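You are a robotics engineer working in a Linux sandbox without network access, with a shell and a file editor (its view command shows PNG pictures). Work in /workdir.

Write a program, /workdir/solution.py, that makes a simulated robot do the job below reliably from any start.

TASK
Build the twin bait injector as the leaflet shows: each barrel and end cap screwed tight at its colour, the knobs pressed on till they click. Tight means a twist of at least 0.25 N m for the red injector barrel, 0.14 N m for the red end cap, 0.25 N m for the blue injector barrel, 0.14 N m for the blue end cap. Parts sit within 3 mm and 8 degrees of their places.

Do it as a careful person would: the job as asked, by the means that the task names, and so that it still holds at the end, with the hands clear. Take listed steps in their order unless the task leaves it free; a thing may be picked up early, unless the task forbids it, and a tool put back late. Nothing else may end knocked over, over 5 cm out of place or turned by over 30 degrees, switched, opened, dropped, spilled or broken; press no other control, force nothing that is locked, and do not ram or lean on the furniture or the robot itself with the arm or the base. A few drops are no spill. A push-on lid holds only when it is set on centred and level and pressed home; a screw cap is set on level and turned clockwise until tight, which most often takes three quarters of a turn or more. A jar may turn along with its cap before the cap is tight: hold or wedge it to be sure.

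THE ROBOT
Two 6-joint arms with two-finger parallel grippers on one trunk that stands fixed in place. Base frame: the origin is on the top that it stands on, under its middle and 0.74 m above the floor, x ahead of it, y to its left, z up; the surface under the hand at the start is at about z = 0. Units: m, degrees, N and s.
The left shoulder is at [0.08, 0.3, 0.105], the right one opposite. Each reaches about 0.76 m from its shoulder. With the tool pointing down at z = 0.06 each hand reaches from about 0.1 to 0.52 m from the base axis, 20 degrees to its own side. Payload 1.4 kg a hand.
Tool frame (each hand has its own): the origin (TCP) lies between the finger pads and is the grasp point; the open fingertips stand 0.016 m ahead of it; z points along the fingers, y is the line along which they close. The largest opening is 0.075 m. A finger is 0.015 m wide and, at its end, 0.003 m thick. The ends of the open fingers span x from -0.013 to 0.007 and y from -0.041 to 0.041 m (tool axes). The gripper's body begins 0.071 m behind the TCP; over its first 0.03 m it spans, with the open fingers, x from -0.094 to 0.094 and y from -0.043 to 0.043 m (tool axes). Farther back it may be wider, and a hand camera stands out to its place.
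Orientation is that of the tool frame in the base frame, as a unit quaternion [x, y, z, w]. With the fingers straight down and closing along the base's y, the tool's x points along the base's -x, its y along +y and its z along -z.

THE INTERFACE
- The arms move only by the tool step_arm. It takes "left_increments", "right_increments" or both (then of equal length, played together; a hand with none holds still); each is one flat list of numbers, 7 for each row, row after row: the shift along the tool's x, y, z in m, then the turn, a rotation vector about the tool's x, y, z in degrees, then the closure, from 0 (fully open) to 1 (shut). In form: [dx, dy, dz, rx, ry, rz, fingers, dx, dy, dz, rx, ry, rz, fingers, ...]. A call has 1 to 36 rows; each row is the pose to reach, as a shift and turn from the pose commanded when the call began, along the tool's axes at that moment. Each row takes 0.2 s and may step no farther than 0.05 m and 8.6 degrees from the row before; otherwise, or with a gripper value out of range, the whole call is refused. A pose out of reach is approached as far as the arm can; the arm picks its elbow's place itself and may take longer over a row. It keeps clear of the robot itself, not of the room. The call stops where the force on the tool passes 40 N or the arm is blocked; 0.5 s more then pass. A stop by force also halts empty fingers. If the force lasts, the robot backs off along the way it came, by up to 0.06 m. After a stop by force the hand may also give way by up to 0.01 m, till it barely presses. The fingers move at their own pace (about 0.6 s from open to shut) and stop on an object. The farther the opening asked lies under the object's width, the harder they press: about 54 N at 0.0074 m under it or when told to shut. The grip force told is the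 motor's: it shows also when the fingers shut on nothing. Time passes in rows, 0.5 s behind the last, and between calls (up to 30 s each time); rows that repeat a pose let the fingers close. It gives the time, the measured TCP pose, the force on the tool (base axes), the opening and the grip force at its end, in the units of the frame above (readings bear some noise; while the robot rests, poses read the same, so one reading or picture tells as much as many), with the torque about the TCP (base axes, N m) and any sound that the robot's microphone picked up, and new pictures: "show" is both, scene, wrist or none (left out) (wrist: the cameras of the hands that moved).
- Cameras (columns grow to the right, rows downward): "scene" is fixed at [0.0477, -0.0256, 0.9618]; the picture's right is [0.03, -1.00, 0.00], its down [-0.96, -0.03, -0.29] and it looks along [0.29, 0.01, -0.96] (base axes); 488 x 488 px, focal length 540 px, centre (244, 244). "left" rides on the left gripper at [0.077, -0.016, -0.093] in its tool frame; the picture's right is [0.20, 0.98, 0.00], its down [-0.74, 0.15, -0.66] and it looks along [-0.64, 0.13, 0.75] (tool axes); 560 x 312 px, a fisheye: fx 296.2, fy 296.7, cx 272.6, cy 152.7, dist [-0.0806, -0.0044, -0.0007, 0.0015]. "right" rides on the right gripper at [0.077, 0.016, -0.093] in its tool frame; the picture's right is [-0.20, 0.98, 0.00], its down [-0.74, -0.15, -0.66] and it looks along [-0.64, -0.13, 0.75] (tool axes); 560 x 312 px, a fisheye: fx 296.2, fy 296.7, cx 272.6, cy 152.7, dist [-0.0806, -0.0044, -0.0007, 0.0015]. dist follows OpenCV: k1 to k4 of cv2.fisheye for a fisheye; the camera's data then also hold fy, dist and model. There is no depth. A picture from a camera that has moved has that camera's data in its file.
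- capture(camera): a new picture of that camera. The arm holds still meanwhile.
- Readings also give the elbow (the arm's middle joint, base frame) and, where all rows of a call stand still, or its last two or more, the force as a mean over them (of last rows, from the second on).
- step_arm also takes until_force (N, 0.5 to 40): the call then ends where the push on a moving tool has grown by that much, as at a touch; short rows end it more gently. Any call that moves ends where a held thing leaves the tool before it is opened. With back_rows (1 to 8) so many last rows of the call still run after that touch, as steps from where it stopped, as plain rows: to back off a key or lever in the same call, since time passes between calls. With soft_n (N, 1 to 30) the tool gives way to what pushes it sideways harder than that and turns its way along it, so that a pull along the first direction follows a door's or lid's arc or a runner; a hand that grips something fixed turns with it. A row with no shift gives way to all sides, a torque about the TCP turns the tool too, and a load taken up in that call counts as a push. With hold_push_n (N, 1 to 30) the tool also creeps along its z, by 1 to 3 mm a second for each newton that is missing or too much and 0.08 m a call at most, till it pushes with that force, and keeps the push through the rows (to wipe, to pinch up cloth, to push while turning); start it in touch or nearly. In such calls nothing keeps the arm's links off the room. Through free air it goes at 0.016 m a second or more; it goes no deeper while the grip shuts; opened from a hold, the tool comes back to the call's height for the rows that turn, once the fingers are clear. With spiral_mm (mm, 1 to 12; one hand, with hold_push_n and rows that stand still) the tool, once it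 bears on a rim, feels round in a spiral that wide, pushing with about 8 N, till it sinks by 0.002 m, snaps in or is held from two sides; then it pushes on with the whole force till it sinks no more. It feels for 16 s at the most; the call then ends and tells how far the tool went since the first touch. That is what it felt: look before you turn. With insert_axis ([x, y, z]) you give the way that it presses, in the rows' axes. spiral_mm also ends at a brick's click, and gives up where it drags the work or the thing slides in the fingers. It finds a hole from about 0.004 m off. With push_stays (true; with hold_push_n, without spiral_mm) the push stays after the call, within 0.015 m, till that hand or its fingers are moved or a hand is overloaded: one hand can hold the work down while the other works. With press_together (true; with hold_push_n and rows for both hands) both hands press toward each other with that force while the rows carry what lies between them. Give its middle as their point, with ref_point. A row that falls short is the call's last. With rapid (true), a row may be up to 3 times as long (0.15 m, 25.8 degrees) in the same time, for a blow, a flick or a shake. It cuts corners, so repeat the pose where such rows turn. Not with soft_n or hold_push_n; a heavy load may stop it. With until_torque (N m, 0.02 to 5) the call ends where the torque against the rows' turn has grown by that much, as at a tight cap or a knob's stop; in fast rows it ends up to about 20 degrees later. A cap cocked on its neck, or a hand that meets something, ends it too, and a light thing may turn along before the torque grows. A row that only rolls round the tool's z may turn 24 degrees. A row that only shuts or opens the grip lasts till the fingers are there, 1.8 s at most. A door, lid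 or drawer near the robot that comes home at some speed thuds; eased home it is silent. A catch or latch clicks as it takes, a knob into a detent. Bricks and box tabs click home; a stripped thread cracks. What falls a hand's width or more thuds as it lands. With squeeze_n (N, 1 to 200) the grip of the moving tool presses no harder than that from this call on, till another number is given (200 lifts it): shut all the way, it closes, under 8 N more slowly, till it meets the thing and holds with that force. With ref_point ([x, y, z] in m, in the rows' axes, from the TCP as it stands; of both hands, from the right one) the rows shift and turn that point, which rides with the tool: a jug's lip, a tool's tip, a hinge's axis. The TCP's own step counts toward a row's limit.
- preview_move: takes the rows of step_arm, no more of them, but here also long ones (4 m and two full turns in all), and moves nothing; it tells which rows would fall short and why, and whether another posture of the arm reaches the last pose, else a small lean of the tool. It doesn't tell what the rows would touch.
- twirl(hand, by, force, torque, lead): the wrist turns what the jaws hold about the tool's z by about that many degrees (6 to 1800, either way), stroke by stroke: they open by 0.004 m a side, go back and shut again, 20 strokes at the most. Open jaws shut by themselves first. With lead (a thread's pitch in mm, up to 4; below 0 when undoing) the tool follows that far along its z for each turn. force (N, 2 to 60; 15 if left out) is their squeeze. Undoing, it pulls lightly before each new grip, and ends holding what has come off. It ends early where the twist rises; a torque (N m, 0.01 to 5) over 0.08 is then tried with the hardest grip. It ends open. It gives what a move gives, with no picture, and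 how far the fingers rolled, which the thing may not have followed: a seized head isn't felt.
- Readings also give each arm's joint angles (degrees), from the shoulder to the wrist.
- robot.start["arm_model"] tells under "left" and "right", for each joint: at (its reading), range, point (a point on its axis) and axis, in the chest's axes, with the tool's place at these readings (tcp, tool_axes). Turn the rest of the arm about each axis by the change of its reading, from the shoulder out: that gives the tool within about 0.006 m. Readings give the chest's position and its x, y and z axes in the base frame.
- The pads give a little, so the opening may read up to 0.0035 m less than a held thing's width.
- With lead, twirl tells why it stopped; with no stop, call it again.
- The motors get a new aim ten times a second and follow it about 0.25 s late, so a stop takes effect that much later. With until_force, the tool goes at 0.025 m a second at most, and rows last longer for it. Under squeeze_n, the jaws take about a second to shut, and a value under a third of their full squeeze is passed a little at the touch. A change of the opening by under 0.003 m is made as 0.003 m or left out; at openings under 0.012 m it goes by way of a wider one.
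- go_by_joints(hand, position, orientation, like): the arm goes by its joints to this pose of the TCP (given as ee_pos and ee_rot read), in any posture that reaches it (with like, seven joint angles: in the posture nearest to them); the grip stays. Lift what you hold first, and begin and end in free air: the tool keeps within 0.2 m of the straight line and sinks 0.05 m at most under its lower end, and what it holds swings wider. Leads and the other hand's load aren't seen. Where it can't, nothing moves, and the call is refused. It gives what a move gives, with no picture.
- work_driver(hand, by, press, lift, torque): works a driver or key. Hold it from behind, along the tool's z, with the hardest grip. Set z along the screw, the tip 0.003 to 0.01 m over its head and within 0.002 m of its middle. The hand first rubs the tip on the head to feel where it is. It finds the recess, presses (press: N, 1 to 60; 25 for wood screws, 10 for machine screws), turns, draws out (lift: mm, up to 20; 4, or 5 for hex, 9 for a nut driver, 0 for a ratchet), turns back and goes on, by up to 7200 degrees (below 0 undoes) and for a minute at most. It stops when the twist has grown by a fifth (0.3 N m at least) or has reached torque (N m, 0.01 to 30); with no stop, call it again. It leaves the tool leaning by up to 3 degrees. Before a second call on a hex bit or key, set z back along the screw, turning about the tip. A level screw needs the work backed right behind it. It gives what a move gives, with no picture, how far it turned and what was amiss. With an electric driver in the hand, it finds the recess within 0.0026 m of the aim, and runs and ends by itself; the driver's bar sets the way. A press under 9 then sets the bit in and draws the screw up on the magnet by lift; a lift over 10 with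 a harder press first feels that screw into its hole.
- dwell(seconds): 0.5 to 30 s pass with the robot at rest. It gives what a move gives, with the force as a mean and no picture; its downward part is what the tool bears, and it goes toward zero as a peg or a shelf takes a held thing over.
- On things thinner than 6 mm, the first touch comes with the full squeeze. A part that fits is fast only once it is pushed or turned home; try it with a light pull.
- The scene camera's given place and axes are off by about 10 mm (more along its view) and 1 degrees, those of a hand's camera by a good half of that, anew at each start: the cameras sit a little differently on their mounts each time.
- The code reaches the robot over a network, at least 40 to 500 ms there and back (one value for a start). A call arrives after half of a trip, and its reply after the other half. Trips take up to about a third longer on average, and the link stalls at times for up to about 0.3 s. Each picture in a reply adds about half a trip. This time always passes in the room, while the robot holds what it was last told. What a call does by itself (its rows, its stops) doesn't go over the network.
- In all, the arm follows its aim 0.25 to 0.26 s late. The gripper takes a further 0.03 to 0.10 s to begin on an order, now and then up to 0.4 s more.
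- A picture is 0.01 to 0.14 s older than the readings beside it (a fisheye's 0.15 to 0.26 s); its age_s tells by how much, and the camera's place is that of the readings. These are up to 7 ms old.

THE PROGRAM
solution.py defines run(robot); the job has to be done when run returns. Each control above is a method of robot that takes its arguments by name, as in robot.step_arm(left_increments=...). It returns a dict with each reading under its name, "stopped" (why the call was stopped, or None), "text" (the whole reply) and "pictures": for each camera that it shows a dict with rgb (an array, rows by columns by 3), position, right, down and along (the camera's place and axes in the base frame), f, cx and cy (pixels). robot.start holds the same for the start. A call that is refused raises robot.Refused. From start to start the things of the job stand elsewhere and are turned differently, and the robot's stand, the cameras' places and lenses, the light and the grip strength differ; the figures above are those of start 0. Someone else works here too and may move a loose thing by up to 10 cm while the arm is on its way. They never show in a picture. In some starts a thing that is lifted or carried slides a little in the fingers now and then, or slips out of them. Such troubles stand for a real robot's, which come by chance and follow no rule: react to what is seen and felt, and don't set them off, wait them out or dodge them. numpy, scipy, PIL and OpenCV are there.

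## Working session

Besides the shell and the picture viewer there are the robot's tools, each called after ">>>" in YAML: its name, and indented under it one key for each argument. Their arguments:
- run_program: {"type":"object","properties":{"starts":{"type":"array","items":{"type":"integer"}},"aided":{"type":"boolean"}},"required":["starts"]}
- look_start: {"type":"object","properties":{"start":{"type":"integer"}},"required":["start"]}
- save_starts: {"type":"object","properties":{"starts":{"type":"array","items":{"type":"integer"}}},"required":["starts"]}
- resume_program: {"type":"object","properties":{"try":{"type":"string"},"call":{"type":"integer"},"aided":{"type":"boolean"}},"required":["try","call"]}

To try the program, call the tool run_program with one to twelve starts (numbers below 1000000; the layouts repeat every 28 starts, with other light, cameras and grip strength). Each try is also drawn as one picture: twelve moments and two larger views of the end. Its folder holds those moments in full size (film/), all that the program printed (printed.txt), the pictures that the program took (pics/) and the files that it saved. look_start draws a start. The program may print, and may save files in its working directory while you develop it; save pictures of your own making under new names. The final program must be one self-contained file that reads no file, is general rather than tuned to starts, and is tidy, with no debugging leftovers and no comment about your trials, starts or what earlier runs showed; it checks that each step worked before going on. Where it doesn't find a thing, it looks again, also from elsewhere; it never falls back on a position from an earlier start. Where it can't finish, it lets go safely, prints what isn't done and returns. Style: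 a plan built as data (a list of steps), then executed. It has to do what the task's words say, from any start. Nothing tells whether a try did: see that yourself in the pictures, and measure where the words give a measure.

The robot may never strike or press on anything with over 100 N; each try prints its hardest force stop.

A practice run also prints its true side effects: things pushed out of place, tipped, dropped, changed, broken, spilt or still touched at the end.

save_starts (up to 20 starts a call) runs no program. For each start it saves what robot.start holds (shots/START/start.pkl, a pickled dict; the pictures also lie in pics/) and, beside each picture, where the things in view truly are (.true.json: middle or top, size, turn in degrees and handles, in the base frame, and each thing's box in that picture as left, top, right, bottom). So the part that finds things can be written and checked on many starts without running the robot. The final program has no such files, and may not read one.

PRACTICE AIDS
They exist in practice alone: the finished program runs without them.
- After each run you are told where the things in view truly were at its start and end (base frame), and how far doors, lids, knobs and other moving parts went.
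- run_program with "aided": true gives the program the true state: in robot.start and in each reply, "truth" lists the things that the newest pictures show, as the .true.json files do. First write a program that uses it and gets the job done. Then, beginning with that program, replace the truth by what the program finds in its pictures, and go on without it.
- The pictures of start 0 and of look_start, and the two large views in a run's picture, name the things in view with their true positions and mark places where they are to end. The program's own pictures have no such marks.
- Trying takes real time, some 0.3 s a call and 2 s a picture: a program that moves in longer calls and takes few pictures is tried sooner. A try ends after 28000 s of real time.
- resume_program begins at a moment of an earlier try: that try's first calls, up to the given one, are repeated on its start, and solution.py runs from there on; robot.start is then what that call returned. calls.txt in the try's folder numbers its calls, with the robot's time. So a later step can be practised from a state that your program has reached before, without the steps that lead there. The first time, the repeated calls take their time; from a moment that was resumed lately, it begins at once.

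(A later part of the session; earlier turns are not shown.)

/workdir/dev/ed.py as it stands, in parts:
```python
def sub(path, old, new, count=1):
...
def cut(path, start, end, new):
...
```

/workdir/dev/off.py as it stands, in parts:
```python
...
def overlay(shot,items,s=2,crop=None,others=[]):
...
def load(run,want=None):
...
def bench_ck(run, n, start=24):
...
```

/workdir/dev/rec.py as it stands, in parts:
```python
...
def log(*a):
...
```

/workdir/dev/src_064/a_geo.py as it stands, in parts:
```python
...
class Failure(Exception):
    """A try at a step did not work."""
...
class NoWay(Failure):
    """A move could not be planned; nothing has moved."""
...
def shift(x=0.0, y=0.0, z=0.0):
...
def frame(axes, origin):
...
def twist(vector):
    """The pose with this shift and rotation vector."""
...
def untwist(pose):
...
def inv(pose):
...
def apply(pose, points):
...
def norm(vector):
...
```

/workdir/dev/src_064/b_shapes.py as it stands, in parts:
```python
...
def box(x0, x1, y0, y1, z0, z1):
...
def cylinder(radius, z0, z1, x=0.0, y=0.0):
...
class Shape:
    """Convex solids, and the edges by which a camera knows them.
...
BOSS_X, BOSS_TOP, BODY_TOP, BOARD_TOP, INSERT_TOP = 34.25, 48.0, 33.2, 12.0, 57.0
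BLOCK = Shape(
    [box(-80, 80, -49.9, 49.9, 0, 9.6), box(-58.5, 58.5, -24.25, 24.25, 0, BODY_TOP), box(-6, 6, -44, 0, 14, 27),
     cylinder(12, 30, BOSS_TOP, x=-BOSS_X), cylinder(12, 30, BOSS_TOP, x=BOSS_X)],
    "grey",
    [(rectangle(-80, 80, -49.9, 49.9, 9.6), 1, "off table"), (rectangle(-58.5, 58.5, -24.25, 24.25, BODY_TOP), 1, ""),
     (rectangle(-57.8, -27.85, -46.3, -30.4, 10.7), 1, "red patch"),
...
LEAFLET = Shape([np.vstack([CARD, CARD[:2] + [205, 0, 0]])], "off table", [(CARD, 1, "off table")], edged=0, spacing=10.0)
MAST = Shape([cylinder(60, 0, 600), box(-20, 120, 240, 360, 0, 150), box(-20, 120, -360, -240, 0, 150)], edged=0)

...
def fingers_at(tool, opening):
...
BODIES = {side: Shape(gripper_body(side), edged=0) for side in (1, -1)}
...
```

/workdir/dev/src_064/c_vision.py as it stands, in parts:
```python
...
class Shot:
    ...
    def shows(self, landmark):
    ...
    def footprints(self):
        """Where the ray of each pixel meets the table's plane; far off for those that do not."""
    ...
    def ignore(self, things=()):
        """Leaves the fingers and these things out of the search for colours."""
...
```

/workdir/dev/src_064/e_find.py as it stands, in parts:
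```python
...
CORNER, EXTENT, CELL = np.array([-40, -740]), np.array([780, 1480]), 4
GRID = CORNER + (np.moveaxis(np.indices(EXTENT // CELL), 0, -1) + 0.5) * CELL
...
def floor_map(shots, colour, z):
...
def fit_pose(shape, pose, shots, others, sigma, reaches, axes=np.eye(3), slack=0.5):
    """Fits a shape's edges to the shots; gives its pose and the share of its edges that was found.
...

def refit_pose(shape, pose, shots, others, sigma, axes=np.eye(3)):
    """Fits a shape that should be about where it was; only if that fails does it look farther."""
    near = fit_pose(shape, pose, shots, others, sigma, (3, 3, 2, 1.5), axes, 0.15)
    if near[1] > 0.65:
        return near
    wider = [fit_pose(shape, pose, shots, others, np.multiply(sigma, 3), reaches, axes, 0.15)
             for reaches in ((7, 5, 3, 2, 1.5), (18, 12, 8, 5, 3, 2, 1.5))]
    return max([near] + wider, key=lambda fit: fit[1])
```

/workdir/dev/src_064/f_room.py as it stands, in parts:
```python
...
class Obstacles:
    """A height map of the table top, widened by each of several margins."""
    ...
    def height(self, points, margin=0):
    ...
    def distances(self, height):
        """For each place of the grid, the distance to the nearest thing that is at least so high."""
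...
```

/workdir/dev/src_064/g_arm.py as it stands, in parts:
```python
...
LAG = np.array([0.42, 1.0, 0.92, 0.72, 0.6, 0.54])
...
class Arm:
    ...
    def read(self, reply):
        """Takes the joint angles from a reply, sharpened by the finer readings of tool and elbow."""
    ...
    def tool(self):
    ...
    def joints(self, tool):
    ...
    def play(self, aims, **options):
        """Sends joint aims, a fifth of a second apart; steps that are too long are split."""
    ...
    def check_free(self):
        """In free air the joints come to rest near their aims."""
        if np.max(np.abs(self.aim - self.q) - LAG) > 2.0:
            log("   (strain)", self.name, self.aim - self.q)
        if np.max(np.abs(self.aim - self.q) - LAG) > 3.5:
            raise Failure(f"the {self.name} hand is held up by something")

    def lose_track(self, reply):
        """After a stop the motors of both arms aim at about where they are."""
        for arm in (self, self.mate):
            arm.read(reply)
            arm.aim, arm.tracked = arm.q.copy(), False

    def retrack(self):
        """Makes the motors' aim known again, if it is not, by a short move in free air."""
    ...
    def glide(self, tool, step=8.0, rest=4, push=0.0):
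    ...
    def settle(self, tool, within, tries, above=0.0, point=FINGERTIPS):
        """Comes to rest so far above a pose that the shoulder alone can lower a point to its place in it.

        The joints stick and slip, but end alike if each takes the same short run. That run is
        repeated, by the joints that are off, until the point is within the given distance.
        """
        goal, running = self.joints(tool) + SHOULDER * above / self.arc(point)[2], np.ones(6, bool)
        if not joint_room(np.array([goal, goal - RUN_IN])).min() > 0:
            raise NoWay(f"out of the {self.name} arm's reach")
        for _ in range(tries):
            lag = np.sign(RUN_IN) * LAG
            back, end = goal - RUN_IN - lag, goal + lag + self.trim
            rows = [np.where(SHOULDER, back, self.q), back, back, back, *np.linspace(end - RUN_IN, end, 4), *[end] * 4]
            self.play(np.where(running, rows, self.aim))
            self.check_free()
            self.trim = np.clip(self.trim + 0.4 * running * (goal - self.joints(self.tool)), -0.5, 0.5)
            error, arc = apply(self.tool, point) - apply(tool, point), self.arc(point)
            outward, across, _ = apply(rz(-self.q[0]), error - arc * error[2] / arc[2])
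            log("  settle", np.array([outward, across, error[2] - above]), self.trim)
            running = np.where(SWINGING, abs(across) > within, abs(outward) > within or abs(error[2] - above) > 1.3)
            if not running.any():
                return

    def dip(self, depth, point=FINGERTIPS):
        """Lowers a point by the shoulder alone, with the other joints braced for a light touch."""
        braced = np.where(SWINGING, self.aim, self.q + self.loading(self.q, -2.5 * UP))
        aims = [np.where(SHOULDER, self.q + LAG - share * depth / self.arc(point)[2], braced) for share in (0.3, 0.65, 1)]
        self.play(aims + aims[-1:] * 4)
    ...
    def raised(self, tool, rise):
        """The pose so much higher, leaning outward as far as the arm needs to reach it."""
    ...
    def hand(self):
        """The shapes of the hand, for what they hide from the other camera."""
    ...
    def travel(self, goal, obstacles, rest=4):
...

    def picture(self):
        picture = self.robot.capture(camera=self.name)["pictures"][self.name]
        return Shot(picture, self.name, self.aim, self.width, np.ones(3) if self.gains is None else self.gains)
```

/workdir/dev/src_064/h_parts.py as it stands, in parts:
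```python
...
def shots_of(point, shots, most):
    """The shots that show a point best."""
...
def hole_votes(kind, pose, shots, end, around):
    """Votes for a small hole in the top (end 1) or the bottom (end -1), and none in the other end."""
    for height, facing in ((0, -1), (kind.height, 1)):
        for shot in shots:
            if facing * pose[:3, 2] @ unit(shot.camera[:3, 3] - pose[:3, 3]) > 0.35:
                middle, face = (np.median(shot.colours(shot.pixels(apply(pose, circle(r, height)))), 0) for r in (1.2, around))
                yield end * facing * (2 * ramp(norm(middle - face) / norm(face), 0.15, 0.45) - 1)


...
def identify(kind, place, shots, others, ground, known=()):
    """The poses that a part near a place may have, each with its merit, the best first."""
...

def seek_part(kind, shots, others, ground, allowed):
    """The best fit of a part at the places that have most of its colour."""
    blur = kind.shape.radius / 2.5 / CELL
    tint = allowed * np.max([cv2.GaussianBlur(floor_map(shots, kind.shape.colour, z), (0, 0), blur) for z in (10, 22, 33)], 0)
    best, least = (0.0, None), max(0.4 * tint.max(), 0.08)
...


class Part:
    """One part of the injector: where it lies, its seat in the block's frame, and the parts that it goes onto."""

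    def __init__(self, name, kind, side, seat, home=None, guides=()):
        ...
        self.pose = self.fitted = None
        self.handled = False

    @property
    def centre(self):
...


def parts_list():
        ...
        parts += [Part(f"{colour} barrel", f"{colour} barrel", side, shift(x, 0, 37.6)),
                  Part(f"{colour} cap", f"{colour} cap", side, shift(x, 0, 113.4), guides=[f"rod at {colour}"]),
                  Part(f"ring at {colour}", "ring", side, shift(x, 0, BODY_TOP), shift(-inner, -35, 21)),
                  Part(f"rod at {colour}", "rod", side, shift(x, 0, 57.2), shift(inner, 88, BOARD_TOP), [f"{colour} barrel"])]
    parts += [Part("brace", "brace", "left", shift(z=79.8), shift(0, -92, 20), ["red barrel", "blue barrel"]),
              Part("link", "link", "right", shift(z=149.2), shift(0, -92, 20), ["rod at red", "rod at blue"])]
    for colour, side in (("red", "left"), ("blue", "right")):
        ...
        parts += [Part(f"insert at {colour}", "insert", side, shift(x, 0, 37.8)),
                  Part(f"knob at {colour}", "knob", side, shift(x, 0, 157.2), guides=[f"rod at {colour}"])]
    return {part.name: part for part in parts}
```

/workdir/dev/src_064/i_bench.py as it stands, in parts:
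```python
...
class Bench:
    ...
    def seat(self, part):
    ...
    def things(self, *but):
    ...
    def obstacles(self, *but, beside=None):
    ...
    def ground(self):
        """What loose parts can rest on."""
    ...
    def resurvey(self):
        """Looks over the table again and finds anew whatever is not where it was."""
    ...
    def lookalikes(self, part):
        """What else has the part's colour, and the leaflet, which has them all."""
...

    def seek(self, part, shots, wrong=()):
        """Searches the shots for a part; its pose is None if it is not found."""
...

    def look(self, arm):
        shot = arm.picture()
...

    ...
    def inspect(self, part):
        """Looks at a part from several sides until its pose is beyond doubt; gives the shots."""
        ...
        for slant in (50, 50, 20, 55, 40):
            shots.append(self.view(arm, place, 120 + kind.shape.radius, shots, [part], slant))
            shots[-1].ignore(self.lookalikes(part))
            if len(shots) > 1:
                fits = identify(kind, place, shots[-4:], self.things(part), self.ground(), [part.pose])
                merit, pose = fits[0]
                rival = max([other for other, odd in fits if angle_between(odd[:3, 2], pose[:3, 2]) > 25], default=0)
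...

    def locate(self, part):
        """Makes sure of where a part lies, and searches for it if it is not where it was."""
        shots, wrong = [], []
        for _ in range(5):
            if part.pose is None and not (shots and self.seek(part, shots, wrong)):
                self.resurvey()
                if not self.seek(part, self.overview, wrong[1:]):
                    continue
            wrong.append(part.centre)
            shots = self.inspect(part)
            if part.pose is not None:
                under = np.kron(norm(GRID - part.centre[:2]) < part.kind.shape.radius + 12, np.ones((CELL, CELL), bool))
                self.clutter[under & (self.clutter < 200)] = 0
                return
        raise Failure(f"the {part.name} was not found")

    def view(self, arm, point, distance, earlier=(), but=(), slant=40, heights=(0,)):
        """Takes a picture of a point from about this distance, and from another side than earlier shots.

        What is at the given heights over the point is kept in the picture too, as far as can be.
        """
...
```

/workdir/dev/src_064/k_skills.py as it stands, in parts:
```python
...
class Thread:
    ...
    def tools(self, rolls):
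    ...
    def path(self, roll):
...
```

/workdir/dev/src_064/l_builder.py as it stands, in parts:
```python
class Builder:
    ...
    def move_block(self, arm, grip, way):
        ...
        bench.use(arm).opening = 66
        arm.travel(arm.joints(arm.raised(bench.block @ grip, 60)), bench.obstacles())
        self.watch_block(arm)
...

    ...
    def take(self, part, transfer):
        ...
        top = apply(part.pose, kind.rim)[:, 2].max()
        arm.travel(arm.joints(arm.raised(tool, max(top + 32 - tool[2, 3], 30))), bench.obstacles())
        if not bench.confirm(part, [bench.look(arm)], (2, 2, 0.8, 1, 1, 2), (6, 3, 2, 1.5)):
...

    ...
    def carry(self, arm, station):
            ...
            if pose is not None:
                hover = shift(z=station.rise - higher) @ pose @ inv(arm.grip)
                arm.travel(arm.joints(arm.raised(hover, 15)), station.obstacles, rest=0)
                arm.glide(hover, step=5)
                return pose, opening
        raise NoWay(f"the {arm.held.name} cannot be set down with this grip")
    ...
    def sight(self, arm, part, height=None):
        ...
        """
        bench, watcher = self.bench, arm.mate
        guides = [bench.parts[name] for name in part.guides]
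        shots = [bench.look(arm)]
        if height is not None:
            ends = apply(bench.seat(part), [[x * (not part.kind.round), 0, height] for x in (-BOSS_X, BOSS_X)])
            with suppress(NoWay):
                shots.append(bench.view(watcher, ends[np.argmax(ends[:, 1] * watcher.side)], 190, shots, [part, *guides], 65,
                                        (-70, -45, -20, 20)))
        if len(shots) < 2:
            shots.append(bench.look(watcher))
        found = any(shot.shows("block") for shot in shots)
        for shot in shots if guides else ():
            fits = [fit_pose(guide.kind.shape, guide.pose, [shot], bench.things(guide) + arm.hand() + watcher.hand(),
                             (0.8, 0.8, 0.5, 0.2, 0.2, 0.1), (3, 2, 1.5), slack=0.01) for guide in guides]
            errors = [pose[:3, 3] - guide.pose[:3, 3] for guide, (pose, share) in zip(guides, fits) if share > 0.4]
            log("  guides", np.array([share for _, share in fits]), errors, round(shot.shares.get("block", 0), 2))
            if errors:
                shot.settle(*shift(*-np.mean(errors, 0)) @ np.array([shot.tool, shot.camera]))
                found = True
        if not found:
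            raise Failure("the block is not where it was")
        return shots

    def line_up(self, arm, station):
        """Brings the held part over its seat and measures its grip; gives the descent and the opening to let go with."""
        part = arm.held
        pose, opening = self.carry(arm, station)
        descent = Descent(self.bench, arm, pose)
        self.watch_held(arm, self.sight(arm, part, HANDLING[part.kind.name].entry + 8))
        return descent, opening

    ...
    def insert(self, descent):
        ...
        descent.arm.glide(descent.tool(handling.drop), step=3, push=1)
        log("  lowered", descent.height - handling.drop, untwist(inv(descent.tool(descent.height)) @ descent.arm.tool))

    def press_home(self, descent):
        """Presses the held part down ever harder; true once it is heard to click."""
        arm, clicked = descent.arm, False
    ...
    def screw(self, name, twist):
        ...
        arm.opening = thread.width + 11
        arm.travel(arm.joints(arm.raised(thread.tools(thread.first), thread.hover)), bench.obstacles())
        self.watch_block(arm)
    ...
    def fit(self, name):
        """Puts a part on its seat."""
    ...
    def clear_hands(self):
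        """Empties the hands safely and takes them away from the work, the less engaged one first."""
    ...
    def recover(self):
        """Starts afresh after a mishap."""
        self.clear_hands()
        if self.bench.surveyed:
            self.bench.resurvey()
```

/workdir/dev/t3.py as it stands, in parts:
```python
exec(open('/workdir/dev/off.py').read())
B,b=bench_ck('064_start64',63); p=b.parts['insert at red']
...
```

View /workdir/v/a.png

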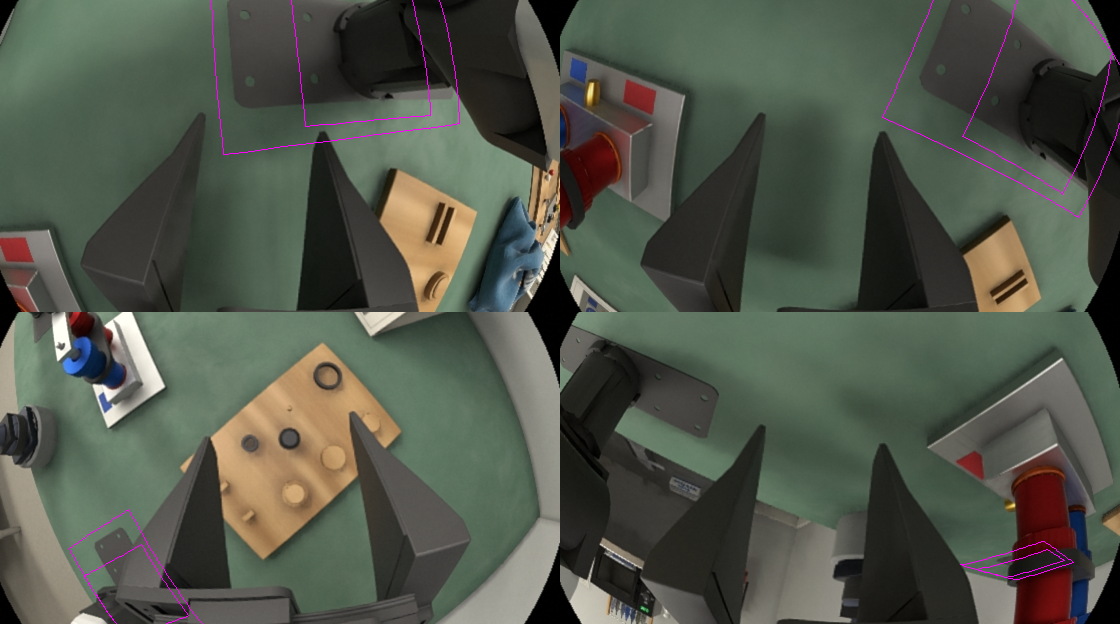

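```bash
cd /workdir; cat > /tmp/e.py <<'EOF'
import sys; sys.path.insert(0,'/workdir/dev')
from ed import *
# 1 base plates, trust
sub('b_shapes.py','''MAST = Shape([cylinder(60, 0, 600), box(-20, 120, 240, 360, 0, 150), box(-20, 120, -360, -240, 0, 150)], edged=0)''',
'''ARM_FOOT = [box(-20, 120, 240, 360, 0, 150), box(-20, 115, 190, 410, 0, 12)]
MAST = Shape([cylinder(60, 0, 600)] + [solid * [1, side, 1] for solid in ARM_FOOT for side in (1, -1)], edged=0)''')
sub('h_parts.py','norm(middle - face) / norm(face)','norm(middle - face) / (norm(face) + 1e-6)')
cut('h_parts.py','def seek_part(','class Part:','''def seek_part(kind, shots, others, ground, trust):
    """The best fit of a part at the places that have most of its colour, weighed by the trust in each place."""
    blur = kind.shape.radius / 2.5 / CELL
    tint = trust * np.max([cv2.GaussianBlur(floor_map(shots, kind.shape.colour, z), (0, 0), blur) for z in (10, 22, 33)], 0)
    best, least = (0.0, None), max(0.3 * tint.max(), 0.05)
    for _ in range(5):
        if tint.max() < least or best[0] > 0.6:
            break
        cell = np.unravel_index(tint.argmax(), tint.shape)
        place = np.append(GRID[cell], 18)
        tint[norm(GRID - place[:2]) < kind.shape.radius + 8] = 0
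        showing = shots_of(place, shots, 4)
        if showing:
            merit, pose = identify(kind, place, showing, others, ground)[0]
            best = max(best, (merit * trust[cell], pose), key=lambda fit: fit[0])
    return best


''')
sub('h_parts.py','''    """One part of the injector: where it lies, its seat in the block's frame, and the parts that it goes onto."""
''','''    """One part of the injector: where it lies, and its seat in the block's frame.

    Its guides are groups of parts that show where that seat is, the surest group first.
    """
''')
sub('h_parts.py','''        self.handled = False
''','''        self.handled, self.missed_at = False, []
''')
sub('h_parts.py','''guides=[f"rod at {colour}"]),
                  Part(f"ring''','''guides=[[f"rod at {colour}"], [f"{colour} barrel"]]),
                  Part(f"ring''')
sub('h_parts.py','''[f"{colour} barrel"])]
    parts += [Part("brace"''','''[[f"{colour} barrel"]])]
    parts += [Part("brace"''')
sub('h_parts.py','''["red barrel", "blue barrel"]),''','''[["red barrel", "blue barrel"]]),''')
sub('h_parts.py','''["rod at red", "rod at blue"])]''','''[["rod at red", "rod at blue"], ["red cap", "blue cap"]])]''')
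sub('h_parts.py','''guides=[f"rod at {colour}"])]
    return''','''guides=[[f"rod at {colour}"], [f"{colour} cap", "link"]])]
    return''')
cut('i_bench.py','    def seek(self','    def look(self','''    def seek(self, part, shots, least=0.25):
        """Searches the shots for a part, less eagerly where a close look has missed it; true if it is found."""
        walls = Obstacles([], self.clutter, widened=False)
        for shot in shots:
            shot.ignore(self.lookalikes(part))
            shot.mask = shot.mask * (walls.height(shot.footprints()) < 200)
        trust = 1.0 * ((GRID[..., 0] > 90) & (walls.distances(200) > 40))
        for place in part.missed_at:
            trust[norm(GRID - place[:2]) < 22] *= 0.7
        score, pose = seek_part(part.kind, shots, self.things(part), self.ground(), trust)
        part.score = score
        log("  seek", part.name, score, None if pose is None else pose[:3, 3])
        part.pose = pose if score > least else None
        return part.pose is not None

''')
cut('i_bench.py','    def locate(self','    def view(self','''    def locate(self, part):
        """Makes sure of where a part lies, and searches for it if it is not where it was."""
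        shots = []
        for _ in range(6):
            if part.pose is None and not (shots and self.seek(part, shots, 0.25 if shots is self.overview else 0.42)):
                self.resurvey()
                shots = self.overview
            if part.pose is None:
                continue
            place, close = part.centre, self.inspect(part)
            if part.pose is not None:
                under = np.kron(norm(GRID - part.centre[:2]) < part.kind.shape.radius + 12, np.ones((CELL, CELL), bool))
                self.clutter[under & (self.clutter < 200)] = 0
                part.missed_at = []
                return
            part.missed_at.append(place)
            shots = shots or close
        raise Failure(f"the {part.name} was not found")

''')
sub('i_bench.py','''            shots.append(self.view(arm, place, 120 + kind.shape.radius, shots, [part], slant))
            shots[-1].ignore''','''            try:
                shots.append(self.view(arm, place, 120 + kind.shape.radius, shots, [part], slant))
            except NoWay:
                break
            shots[-1].ignore''')
# 2 aim drift
sub('g_arm.py','''            self.trim = np.clip(self.trim + 0.4 * running * (goal - self.joints(self.tool)), -0.5, 0.5)
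''','''            miss = running * (goal - self.joints(self.tool))
            self.trim = np.clip(self.trim + 0.4 * np.clip(miss, -0.5, 0.5), -0.8, 0.8)
''')
sub('g_arm.py','''            if not running.any():
                return
''','''            if not running.any():
                return
            if np.abs(miss).max() > 0.7:
                log("  (retrack)", miss)
                self.tracked = False
                self.retrack()
''')
sub('g_arm.py','''    def picture(self):''','''    def hover(self, tool, rise, obstacles, rest=4):
        """Travels to so far above a pose; by way of a higher place, if there is no free way."""
        for more in (0, 30, 70):
            with suppress(NoWay):
                self.travel(self.joints(self.raised(tool, rise + more)), obstacles, 0 if more else rest)
                return self.glide(self.raised(tool, rise), rest=rest) if more else None
        raise NoWay(f"no free way for the {self.name} arm")

    def picture(self):''')
sub('l_builder.py','arm.travel(arm.joints(arm.raised(bench.block @ grip, 60)), bench.obstacles())','arm.hover(bench.block @ grip, 60, bench.obstacles())')
sub('l_builder.py','arm.travel(arm.joints(arm.raised(tool, max(top + 32 - tool[2, 3], 30))), bench.obstacles())','arm.hover(tool, max(top + 32 - tool[2, 3], 30), bench.obstacles())')
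sub('l_builder.py','''                hover = shift(z=station.rise - higher) @ pose @ inv(arm.grip)
                arm.travel(arm.joints(arm.raised(hover, 15)), station.obstacles, rest=0)
                arm.glide(hover, step=5)
''','''                above = shift(z=station.rise - higher) @ pose @ inv(arm.grip)
                arm.hover(above, 15, station.obstacles, rest=0)
                arm.glide(above, step=5)
''')
sub('l_builder.py','arm.travel(arm.joints(arm.raised(thread.tools(thread.first), thread.hover)), bench.obstacles())','arm.hover(thread.tools(thread.first), thread.hover, bench.obstacles())')
sub('l_builder.py','''        self.clear_hands()
        if self.bench.surveyed:''','''        self.clear_hands()
        for arm in self.bench.arms.values():
            arm.tracked = False
            arm.retrack()
        if self.bench.surveyed:''')
# 3 guides
cut('l_builder.py','''        bench, watcher = self.bench, arm.mate
        guides =''','    def line_up(','''        bench, watcher = self.bench, arm.mate
        shots = [bench.look(arm)]
        if height is not None:
            ends = apply(bench.seat(part), [[x * (not part.kind.round), 0, height] for x in (-BOSS_X, BOSS_X)])
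            guides = [bench.parts[name] for group in part.guides[:1] for name in group]
            with suppress(NoWay):
                shots.append(bench.view(watcher, ends[np.argmax(ends[:, 1] * watcher.side)], 190, shots, [part, *guides], 65,
                                        (-70, -45, -20, 20)))
        if len(shots) < 2:
            shots.append(bench.look(watcher))
        if not any([self.align(shot, part) or shot.shows("block") for shot in shots]):
            raise Failure("the block is not where it was")
        return shots

    def align(self, shot, part):
        """Corrects the place of a shot's camera by the first group of the part's guides that it shows; true if it shows one."""
        bench = self.bench
        hands = [shape for arm in bench.arms.values() for shape in arm.hand()]
        for group in part.guides:
            guides = [bench.parts[name] for name in group if bench.parts[name].pose is not None]
            fits = [fit_pose(guide.kind.shape, guide.pose, [shot], bench.things(guide) + hands,
                             (0.8, 0.8, 0.5, 0.2, 0.2, 0.1), (3, 2, 1.5), slack=0.01) for guide in guides]
            errors = [pose[:3, 3] - guide.pose[:3, 3] for guide, (pose, share) in zip(guides, fits) if share > 0.4]
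            log("  guides", np.array([share for _, share in fits]), errors, round(shot.shares.get("block", 0), 2))
            if errors:
                shot.settle(*shift(*-np.mean(errors, 0)) @ np.array([shot.tool, shot.camera]))
                return True
        return False

''')
# 5 jam
sub('l_builder.py','''        log("  lowered", descent.height - handling.drop, untwist(inv(descent.tool(descent.height)) @ descent.arm.tool))
''','''        log("  lowered", descent.height - handling.drop, untwist(inv(descent.tool(descent.height)) @ descent.arm.tool))
        if descent.height > max(handling.drop, handling.proud) + 3.2:
            raise Failure(f"the {descent.part.name} jams on its way down")
''')
EOF
python3 /tmp/e.py; grep -h "lowered" runs/06[0-4]*/log.txt | awk '{print $5}' | sort -n | tail -30 | tr '\n' ' '; grep -n "strain" runs/064*/log.txt | cut -c1-150 | head -20
```

```text
1.04 1.07 1.08 1.12 1.15 1.15 1.16 1.23 1.27 1.34 1.39 1.43 1.65 1.67 1.77 2.05 2.12 2.21 2.23 2.31 2.33 2.37 2.44 2.53 2.67 2.85 2.96 3.16 3.85 4.09 runs/064_start61/log.txt:162: 324   719  103    (strain) left [-0.41 -1.17  0.97 -3.37 -0.64  0.7 ]
runs/064_start72/log.txt:195: 311   841  121    (strain) right [ 0.43  0.71  0.76  0.71 -2.7  -0.53]
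runs/064_start75/log.txt:201: 335   801   91    (strain) left [ 0.35 -0.92  0.69 -2.8  -0.64  0.74]
runs/064_start81/log.txt:231: 351   877  120    (strain) right [-0.69 -1.11  0.97 -2.87  0.79 -0.89]
```

```bash
cd /workdir; for f in runs/06[0-4]*/log.txt; do awk -v f=$f '/STEP/{s=$5" "$6" "$7" "$8} /lowered/{ if ($5>1.5) print substr(f,6,11), s, $5}' $f; done | sort -k5 -n | awk '{printf "%s %s%s %s | ", $1,$3,$4,$NF}'; echo; sed -n 156,166p runs/064_start61/log.txt | cut -c1-170; sed -n 189,199p runs/064_start72/log.txt | cut -c1-170; sed -n 226,234p runs/064_start81/log.txt | cut -c1-170
```

```text
064_start58 link4.09 4.09 | 064_start59 insertat 3.85 | 064_start75 redbarrel 1.65 | 064_start58 redbarrel 1.67 | 064_start59 bluebarrel 1.77 | 064_start61 redbarrel 2.05 | 064_start81 bluebarrel 2.12 | 064_start61 bluebarrel 2.21 | 064_start56 redbarrel 2.23 | 064_start75 bluebarrel 2.31 | 064_start72 redbarrel 2.33 | 064_start59 redbarrel 2.37 | 064_start69 redbarrel 2.44 | 064_start58 bluebarrel 2.53 | 064_start72 bluebarrel 2.67 | 064_start65 bluebarrel 2.85 | 064_start65 redbarrel 2.96 | 064_start81 redbarrel 3.16 | 
 317   701  102 take red barrel 0.76 [0.18 0.04 0.04] [ 0.11 -0.94 -0.73]
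 319   707  102   settle [ 0.53 -0.7   2.62] [ 0.04 -0.16  0.06 -0.11 -0.2   0.11]
 320   710  102   settle [-0.11  0.28  1.1 ] [ 0.04 -0.   -0.    0.   -0.2   0.11]
 321   712  102   gripped 38.1 29.8 38.4 [0.97 0.   0.09 0.   0.26 0.  ]
 323   714  102   look {} [207.38  40.06 -89.96]
 323   714  102   held 0.74 [-1.1  -0.07 -0.21  0.33 -0.32  0.03]
 324   719  103    (strain) left [-0.41 -1.17  0.97 -3.37 -0.64  0.7 ]
 326   721  103   look {'block': 0.52, 'right board': 0.96} [207.37  40.06 -89.96]
 326   721  103   held 0.72 [ 1.38  0.56  0.25  0.06 -1.59  0.03]
 332   735  103   look {'block': 0.93, 'left board': 1.0, 'right board': 0.96} [207.38  39.88 -89.97]
 334   740  104   look {'block': 0.81, 'left board': 0.95} [207.24  40.   -89.9 ]
 305   824  120   look {'right board': 0.95} [209.39   3.79 -89.5 ]
 305   824  120 take blue barrel 0.76 [-0.03  0.17 -0.32] [-0.05 -0.42 -0.3 ]
 307   830  120   settle [-0.47  0.68  0.75] [ 0.23 -0.01 -0.08 -0.22 -0.13  0.02]
 308   832  120   gripped 32.2 27.7 32.7 [-0.58  0.    0.77  0.    0.23  0.  ]
 310   836  121   look {'right board': 0.93} [209.39   3.79 -89.5 ]
 310   836  121   held 0.82 [-0.49 -0.13 -1.28 -0.02  0.5  -0.01]
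 311   841  121    (strain) right [ 0.43  0.71  0.76  0.71 -2.7  -0.53]
 313   843  121   look {} [209.39   3.79 -89.5 ]
 313   843  121   held 0.81 [-0.08 -0.34  0.94 -0.17  0.13 -0.  ]
 319   859  121   look {} [209.39   3.79 -89.5 ]
 321   863  122   look {'right board': 0.96} [209.39   3.78 -89.5 ]
 346   865  120   settle [1.5  0.33 1.65] [ 0.08  0.18 -0.08  0.04 -0.06  0.06]
 347   868  120   settle [-0.81  0.21  1.57] [ 0.08  0.28 -0.14 -0.01 -0.06  0.06]
 348   869  120   gripped 32.6 29.2 32.7 [ 1.55  0.    0.05  0.   -0.16  0.  ]
 350   872  120   look {} [207.25   5.04  89.79]
 350   872  120   held 0.72 [ 0.3  -1.29 -0.16 -0.13 -0.08  0.01]
 351   877  120    (strain) right [-0.69 -1.11  0.97 -2.87  0.79 -0.89]
 353   879  120   look {} [207.25   5.04  89.79]
 353   879  120   held 0.75 [ 0.25 -0.55  0.72 -0.39  0.18 -0.01]
 359   892  121   look {} [207.25   5.04  89.79]
```

```bash
cd /workdir; cat > /tmp/e.py <<'EOF'
import sys; sys.path.insert(0,'/workdir/dev')
from ed import *
sub('l_builder.py','if descent.height > max(handling.drop, handling.proud) + 3.2:','if not descent.part.kind.round and descent.height > 2.8:')
cut('g_arm.py','''        if np.max(np.abs(self.aim - self.q) - LAG) > 2.0:''','    def lose_track','''        if np.max(np.abs(self.aim - self.q) - LAG) > 3.5:
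            self.play([self.aim] * 3)
        if np.max(np.abs(self.aim - self.q) - LAG) > 3.5:
            raise Failure(f"the {self.name} hand is held up by something")

''')
cut('e_find.py','def refit_pose(',None,'''def refit_pose(shape, pose, shots, others, sigma, axes=np.eye(3)):
    """Fits a shape that should be about where it was; only if that fails does it look farther, and from poses around."""
    best = fit_pose(shape, pose, shots, others, sigma, (3, 3, 2, 1.5), axes, 0.15)
    if best[1] > 0.65:
        return best
    wide = np.multiply(sigma, 3)
    best = max([best] + [fit_pose(shape, pose, shots, others, wide, reaches, axes, 0.15)
                         for reaches in ((7, 5, 3, 2, 1.5), (18, 12, 8, 5, 3, 2, 1.5))], key=lambda fit: fit[1])
    if best[1] > 0.62:
        return best
    pivot = frame(axes, apply(pose, shape.centre))
    starts = pivot @ twist(np.random.default_rng(0).uniform(-1.7, 1.7, (16, 6)) * wide) @ inv(pivot) @ pose
    far = max((fit_pose(shape, start, shots, others, wide, (7, 5, 3, 2, 1.5), axes, 0.15) for start in starts), key=lambda fit: fit[1])
    return far if far[1] > best[1] + 0.1 else best
''')
EOF
python3 /tmp/e.py; grep -v "look {" runs/064_start61/log.txt | awk '$1>745 && $1<780' | cut -c1-150; grep -v "look {\|settle" runs/064_start58/log.txt | awk '$1>812 && $1<830' | cut -c1-170;  grep -v "look {\|settle" runs/064_start82/log.txt | awk '$1>185 && $1<330' | cut -c1-170; grep -c " held " runs/064*/log.txt | head -3; grep -h " held " runs/064*/log.txt | awk '$5<0.62' | wc -l;  grep -h " check " runs/064*/log.txt | sed 's/\[.*//' | awk '$NF<0.62' | wc -l
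```

```text
 748  1650  144 inspect blue cap 2 0.89 0.65 [ 355.72 -260.59   -0.15] 0.58 151.43
 748  1650  144 plan blue cap right 0.23 True [208.    5.7 117.8] [   5.29    0.     19.16   -0.   -160.     -0.  ]
 750  1657  144 take blue cap 0.67 [-0. -0. -0.] [0.01 0.18 0.05]
 752  1661  145   settle [ 1.02 -0.01  0.66] [ 0.15 -0.14 -0.29  0.04 -0.13  0.02]
 753  1664  145   settle [ 0.46 -0.06  0.64] [ 0.15 -0.11 -0.26  0.02 -0.13  0.02]
 754  1666  145   gripped 41.3 20.2 41.6 [-0.07  0.   -0.64  0.   -0.09  0.  ]
 756  1669  145   held 0.64 [ 1.19  0.97  0.24 -0.64 -0.26 -0.  ]
 761  1682  147   guides [0.66] [array([0.19, 0.25, 0.13])] 0.96
 761  1682  147   guides [0.32] [] 0.48
 761  1682  147   held 0.53 [ 6.12 -0.98 -4.19  0.47 -2.47  0.08]
 762  1685  147   settle [ 0.15 -0.09 -0.09] [ 0.13 -0.05 -0.34  0.11 -0.09  0.03]
 764  1690  147   settle [ 6.84 -0.04  9.38] [ 0.11  0.29 -0.01  0.36 -0.02  0.06]
 766  1690  147   guides [0.83] [array([-0.95,  0.51, -0.  ])] 0.96
 766  1690  147   guides [0.33] [] 0.48
 766  1690  147   held 0.48 [ 1.04 -0.14  0.08 -0.07 -2.63  0.01]
 767  1694  147   settle [ 7.45 -0.78  9.22] [ 0.23  0.5   0.39  0.5  -0.13  0.01]
 768  1697  147   settle [6.41 0.02 8.03] [ 0.24  0.5   0.5   0.5  -0.15 -0.05]
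 769  1700  147   settle [5.45 0.18 7.85] [ 0.24  0.5   0.5   0.5  -0.15 -0.05]
 770  1703  147   settle [5.54 0.35 7.4 ] [ 0.24  0.5   0.5   0.5  -0.15 -0.05]
 771  1706  147   settle [5.31 0.17 7.3 ] [ 0.24  0.5   0.5   0.5  -0.15 -0.05]
 772  1709  147   settle [5.06 0.47 7.31] [ 0.24  0.5   0.5   0.5  -0.15 -0.05]
 773  1712  147   settle [4.49 0.71 7.36] [ 0.22  0.5   0.5   0.5  -0.18 -0.01]
 774  1714  147   dipped 26 4.86 [-4.74  0.81  1.41  0.23 -1.22 -0.35]
 775  1717  147   settle [-1.92 -0.41 -1.33] [ 0.29  0.46  0.45  0.38 -0.27 -0.09]
 777  1717  148   guides [0.23] [] 0.92
 777  1717  148   guides [0.6] [array([ 0.89, -0.58,  0.82])] 0.46
 777  1717  148   held 0.46 [  2.13  -0.36   6.96  -0.35 -23.37  -0.17]
 777  1717  148 TROUBLE fit blue cap NoWay("out of the right arm's reach") 
 814  1967  147   guides [0.   0.55] [array([ 0.15, -0.2 ,  0.2 ])] 1.0
 814  1967  147   guides [0.51 0.68] [array([-0.04,  1.05, -1.68]), array([-0.84, -0.43,  0.9 ])] 0.37
 814  1967  147   held 0.69 [ 5.12  0.04 -4.91 -0.45 -1.69 -0.29]
 817  1976  147   dipped 18 -2.7 [-1.71 -0.45  0.04 -0.26  0.55 -0.25]
 818  1979  147   lowered 4.09 [-1.59 -0.21  0.56  0.44 -0.96 -0.24]
 822  1984  148   guides [0.32 0.74] [array([ 0.28, -1.09, -0.36])] 0.98
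 822  1984  148   guides [0.73 0.25] [array([ 0.12,  0.78, -1.71])] 0.38
 822  1984  148 check link 0.52 [-0.8   1.    5.77  2.08 -1.34  0.13] ('T', [215, -55, 163], 12)
 825  1989  149   guides [0.27 0.43] [array([ 0.26, -1.18, -0.33])] 0.98
 825  1989  149   guides [0.7  0.36] [array([ 0.96,  0.76, -0.86])] 0.54
 825  1989  149 check link 0.71 [-3.21  0.76  9.91  2.25 11.15  0.81] ('T', [215, -55, 163], 12)
 826  1998  151 TROUBLE fit link Failure('the link does not sit in its place') 
 188   445   94   held 0.59 [-0.64 -0.45  1.41 -1.53  0.9   0.12]
 194   456   94 check ring at blue 0.71 [-2.02  1.14  4.18 10.92 29.   -0.02] ('T', [210, -13, 44], 29)
 197   461   95 check ring at blue 0.44 [-0.25  0.1  -0.42 -0.16  2.77  0.01] ('T', [210, -13, 44], 29)
 200   470   97 TROUBLE fit ring at blue Failure('the ring at blue does not sit in its place') 
 241   551  108 STEP fit ring at blue
 245   567  109 check ring at blue 0.78 [-1.13 -0.12  6.88  6.13 19.49 -0.03] ('T', [210, -13, 44], 29)
 248   574  110 check ring at blue 0.43 [-1.16 -0.59  4.44  0.79  8.33 -0.01] ('T', [210, -13, 44], 29)
runs/064_start56/log.txt:98
runs/064_start58/log.txt:52
runs/064_start59/log.txt:53
50
22
```

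```bash
cd /workdir; cat > /tmp/t.py <<'EOF'
exec(open('/workdir/dev/off.py').read())
import re
B,b=bench_ck('064_start61',[int(re.findall(r'\d+',f.split('/')[-1])[0]) for f in sorted(glob.glob('/workdir/runs/064_start61*/ck_7[0-4]*.pkl'))][-1])
cal,S,D=load('064_start61',lambda n:755<=n<=777)
print([(s.n,s.name[0]) for s in S])
for s in S: s.ignore()
part=b.parts['blue cap']; sh=part.kind.shape
g0=twist(np.array([5.29,0,19.16,0,-160,0.]))@twist(np.array([-0.07,0,-0.64,0,-0.09,0]))@twist(np.array([1.19,0.97,0.24,-0.64,-0.26,0]))
own=[s for s in S if s.name=='right']; ims=[]
for s in own[:3]:
    mate=[m for m in S if m.name=='left' and 0<m.n-s.n<4]
    for shots in ([s],[s]+mate)[:1+len(mate)]:
        t=time.process_time()
        pose,share=refit_pose(sh,s.tool@g0,shots,b.things(part)+[(BODIES[-1],s.tool)]+fingers_at(s.tool,s.opening),(1.3,0.5,1.3,0.5,2.5,0.5),s.tool[:3,:3])
        print(s.n,len(shots),share,untwist(inv(g0)@inv(s.tool)@pose),pose[:3,3],time.process_time()-t)
    for x in shots: ims.append(overlay(x,[(sh,pose)],2,150))
    T=[t for t in s.truth if 'blue end cap' in t['name']]; print([(np.round(np.array(t['centre'])*1000),t['tilt']) for t in T], apply(pose,sh.centre))
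cv2.imwrite('/workdir/v/a.png',np.hstack(ims[:5])[...,::-1])
EOF
python3 /tmp/t.py
```

```text
[(756, 'r'), (759, 'r'), (761, 'l'), (765, 'r'), (766, 'l'), (776, 'r'), (777, 'l')]
756 1 0.66 [-0.22 -0.66  0.22 -0.08 -0.05 -0.  ] [ 353.4  -260.59   32.55] 0.016690255000000098
[(array([ 345., -265.,   41.]), 1)] [ 353.39 -260.58   40.75]
759 1 0.66 [-0.54 -0.81  0.33  0.06 -0.2   0.01] [208.51   3.47 176.62] 0.018154804000000135
759 2 0.494949494949495 [ 6.77 -1.29 -4.18  0.08 -2.57 -0.06] [211.44  10.14 172.04] 0.7102890419999999
[(array([204.,   1., 184.]), 1)] [211.36   9.86 180.23]
765 1 0.594059405940594 [-1.01 -0.61  1.1  -0.63 -0.94 -0.13] [207.26   2.95 157.76] 0.41186096999999977
765 2 0.48756218905472637 [ 7.62 -1.59 -4.49 -0.75 -6.38 -0.12] [211.24  10.72 152.23] 0.7197379939999999
[(array([202.,   1., 165.]), 2)] [210.68   9.9  160.37]
```

View /workdir/v/a.png

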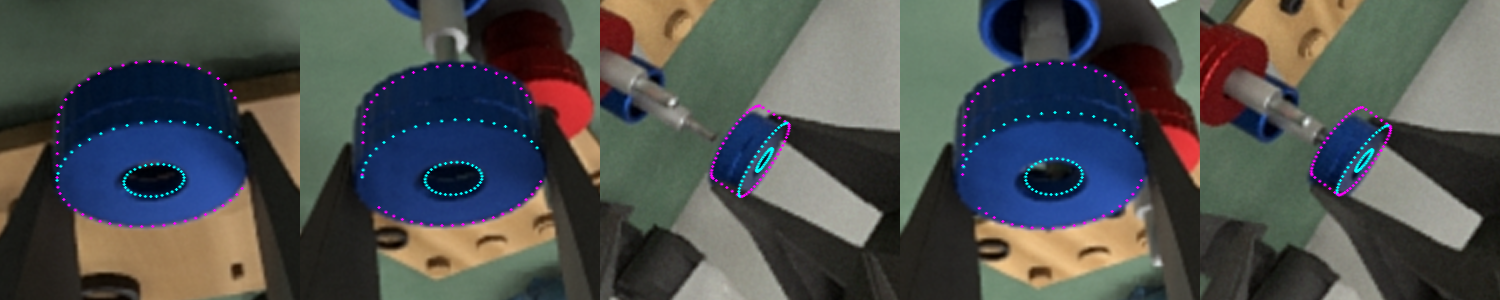

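```bash
cd /workdir; cat > /tmp/t.py <<'EOF'
exec(open('/workdir/dev/off.py').read())
import re
ims=[]
for run,n,pre in (('064_start61',761,'7[0-4]'),('064_start58',814,'[78][0-9]')):
    cks=sorted(int(re.findall(r'\d+',f.split('/')[-1])[0]) for f in glob.glob('/workdir/runs/%s*/ck_*.pkl'%run))
    B,b=bench_ck(run,max(c for c in cks if c<n))
    cal,S,D=load(run,lambda k:k==n); s=S[0]; s.ignore()
    print(s.q,s.strain,s.camera[:3,3])
    ims.append(overlay(s,[(BLOCK,b.block)]+[(p.kind.shape,p.pose) for p in b.parts.values() if p.fitted is not None and p.kind.name in('rod','barrel','cap')],2))
    print([ (round(float(x),2)) for x in np.sqrt(np.diag(b.calibration.covariance))][:40])
cv2.imwrite('/workdir/v/a.png',np.vstack(ims)[...,::-1])
EOF
python3 /tmp/t.py; sed -n '1,81p' src/d_calib.py
```

```text
[-67.03 -68.77 132.32  56.19   2.37 -72.21] [ 0.02 -0.52  0.86 -1.18  0.38 -0.6 ] [194.88 280.85 253.68]
[0.36, 0.06, 0.13, 0.05, 0.02, 0.13, 0.0, 0.0, 0.03, 0.04, 0.06, 0.3, 0.01, 0.01, 0.01, 0.01, 0.01, 0.01, 2.53, 1.9, 0.27, 0.02, 0.03, 0.1, 0.27, 0.09, 0.11, 0.02, 0.08, 0.1, 0.36, 0.08, 0.12, 0.07, 0.02, 0.13, 0.0, 0.01, 0.02, 0.06]
[ -82.65  -71.37  160.77   27.78   18.17 -108.13] [-0.4  -0.48  1.18 -1.33  0.34 -0.58] [220.47 211.48 211.39]
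[0.35, 0.07, 0.16, 0.06, 0.02, 0.14, 0.0, 0.01, 0.03, 0.05, 0.09, 0.3, 0.01, 0.01, 0.01, 0.01, 0.01, 0.02, 2.67, 1.89, 0.3, 0.04, 0.04, 0.1, 0.31, 0.1, 0.13, 0.02, 0.09, 0.11, 0.35, 0.06, 0.13, 0.06, 0.02, 0.13, 0.0, 0.01, 0.02, 0.04]


# ---------------------------------------------------------------- calibration

FRICTION = np.array([0.3, 0.85, 0.8, 0.7, 0.62, 0.52])
LANDMARKS = {"block": BLOCK, "left board": board_shape(1), "right board": board_shape(-1)}


class Calibration:
    """One joint estimate of the arms' errors and of where the block and the boards stand.

    An arm's errors are its joints' offsets, their sag under weight and their play, its base's
    place and its camera's mount. Every picture that shows a landmark refines them.
    """
    ARM_MEAN = np.ravel([[0, 0.5, 0, 0, 0, 0], [0, 0.01, 0.1, 0.6, 1.1, 0], [-0.17, -0.06, -0.03, -0.05, -0.03, -0.07],
                         [0, 0, 0, 0, -0.7, 0], [0, 0, 0, 0, 0, 0]])
    ARM_SIGMA = np.ravel([[1.3, 1.3, 1.3, 2.5, 2.5, 2.5], [0.001, 0.03, 0.05, 0.3, 0.4, 0.3], [0.05] * 6,
                          [3, 3, 3, 0.4, 0.5, 0.1], [4, 4, 6, 0.4, 0.4, 0.4]])
    WOBBLE = np.array([0.3, 0.3, 0.3, 0.08, 0.08, 0.08])

    def __init__(self):
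        sizes = {"left": 30, "right": 30, **{name: 3 for name in LANDMARKS}}
        ends = np.cumsum(list(sizes.values()))
        self.index = {name: np.arange(end - size, end) for (name, size), end in zip(sizes.items(), ends)}
        self.state, self.covariance = np.zeros(ends[-1]), np.eye(ends[-1])
        for name in SIDES:
            self.reset(name, self.ARM_MEAN, self.ARM_SIGMA)
        self.known = set()

    def reset(self, name, mean, sigma):
        index = self.index[name]
        self.state[index] = mean
        self.covariance[index], self.covariance[:, index] = 0, 0
        self.covariance[index, index] = np.square(sigma)

    def loosen(self, name, sigma):
        self.covariance[self.index[name], self.index[name]] += np.square(sigma)

    def set_landmark(self, name, x, y, yaw, sigma):
        self.reset(name, (x, y, yaw), sigma)
        self.known.add(name)

    def pose_of(self, name):
        """A landmark's x, y and yaw."""
        return self.state[self.index[name]]

    def landmark(self, name, state=None):
        x, y, yaw = (self.state if state is None else state)[..., self.index[name]].T
        return shift(x, y) @ rz(yaw)

    def joint_error(self, name, q, strain, state):
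        errors = state[..., self.index[name]]
        return (errors[..., :6] + errors[..., 6:12] * weight_torques(SIDES[name], q)
                + errors[..., 12:18] * np.clip(strain / FRICTION, -1, 1))

    def base(self, name, state):
        shoulder = shift(60, 300 * SIDES[name])
        return shoulder @ twist(state[..., self.index[name][18:24]]) @ inv(shoulder)

    def tool(self, name, q, strain=0.0, state=None):
        """Where the tool truly is at these joint readings."""
        state = self.state if state is None else state
        return self.base(name, state) @ forward(SIDES[name], q + self.joint_error(name, q, strain, state))

    def joints(self, name, tool):
        """The joint readings at which the tool truly has this pose."""
        q = inverse(SIDES[name], inv(self.base(name, self.state)) @ tool)
        return q - self.joint_error(name, q, 0.0, self.state)

    def mount(self, name, state=None):
        return MOUNTS[name] @ twist((self.state if state is None else state)[..., self.index[name][24:]])

    def place(self, shot, state, wobble=np.zeros(6)):
        """The tool's and the camera's pose for a shot; the wobble is what the errors leave unexplained."""
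        tool = self.tool(shot.name, shot.q, shot.strain, state) @ twist(wobble)
        return tool, tool @ self.mount(shot.name, state)

    def nearby(self, state):
        """The state itself, then the state with each entry nudged."""
        return state + 1e-3 * np.vstack([np.zeros(len(state)), np.eye(len(state))])
```

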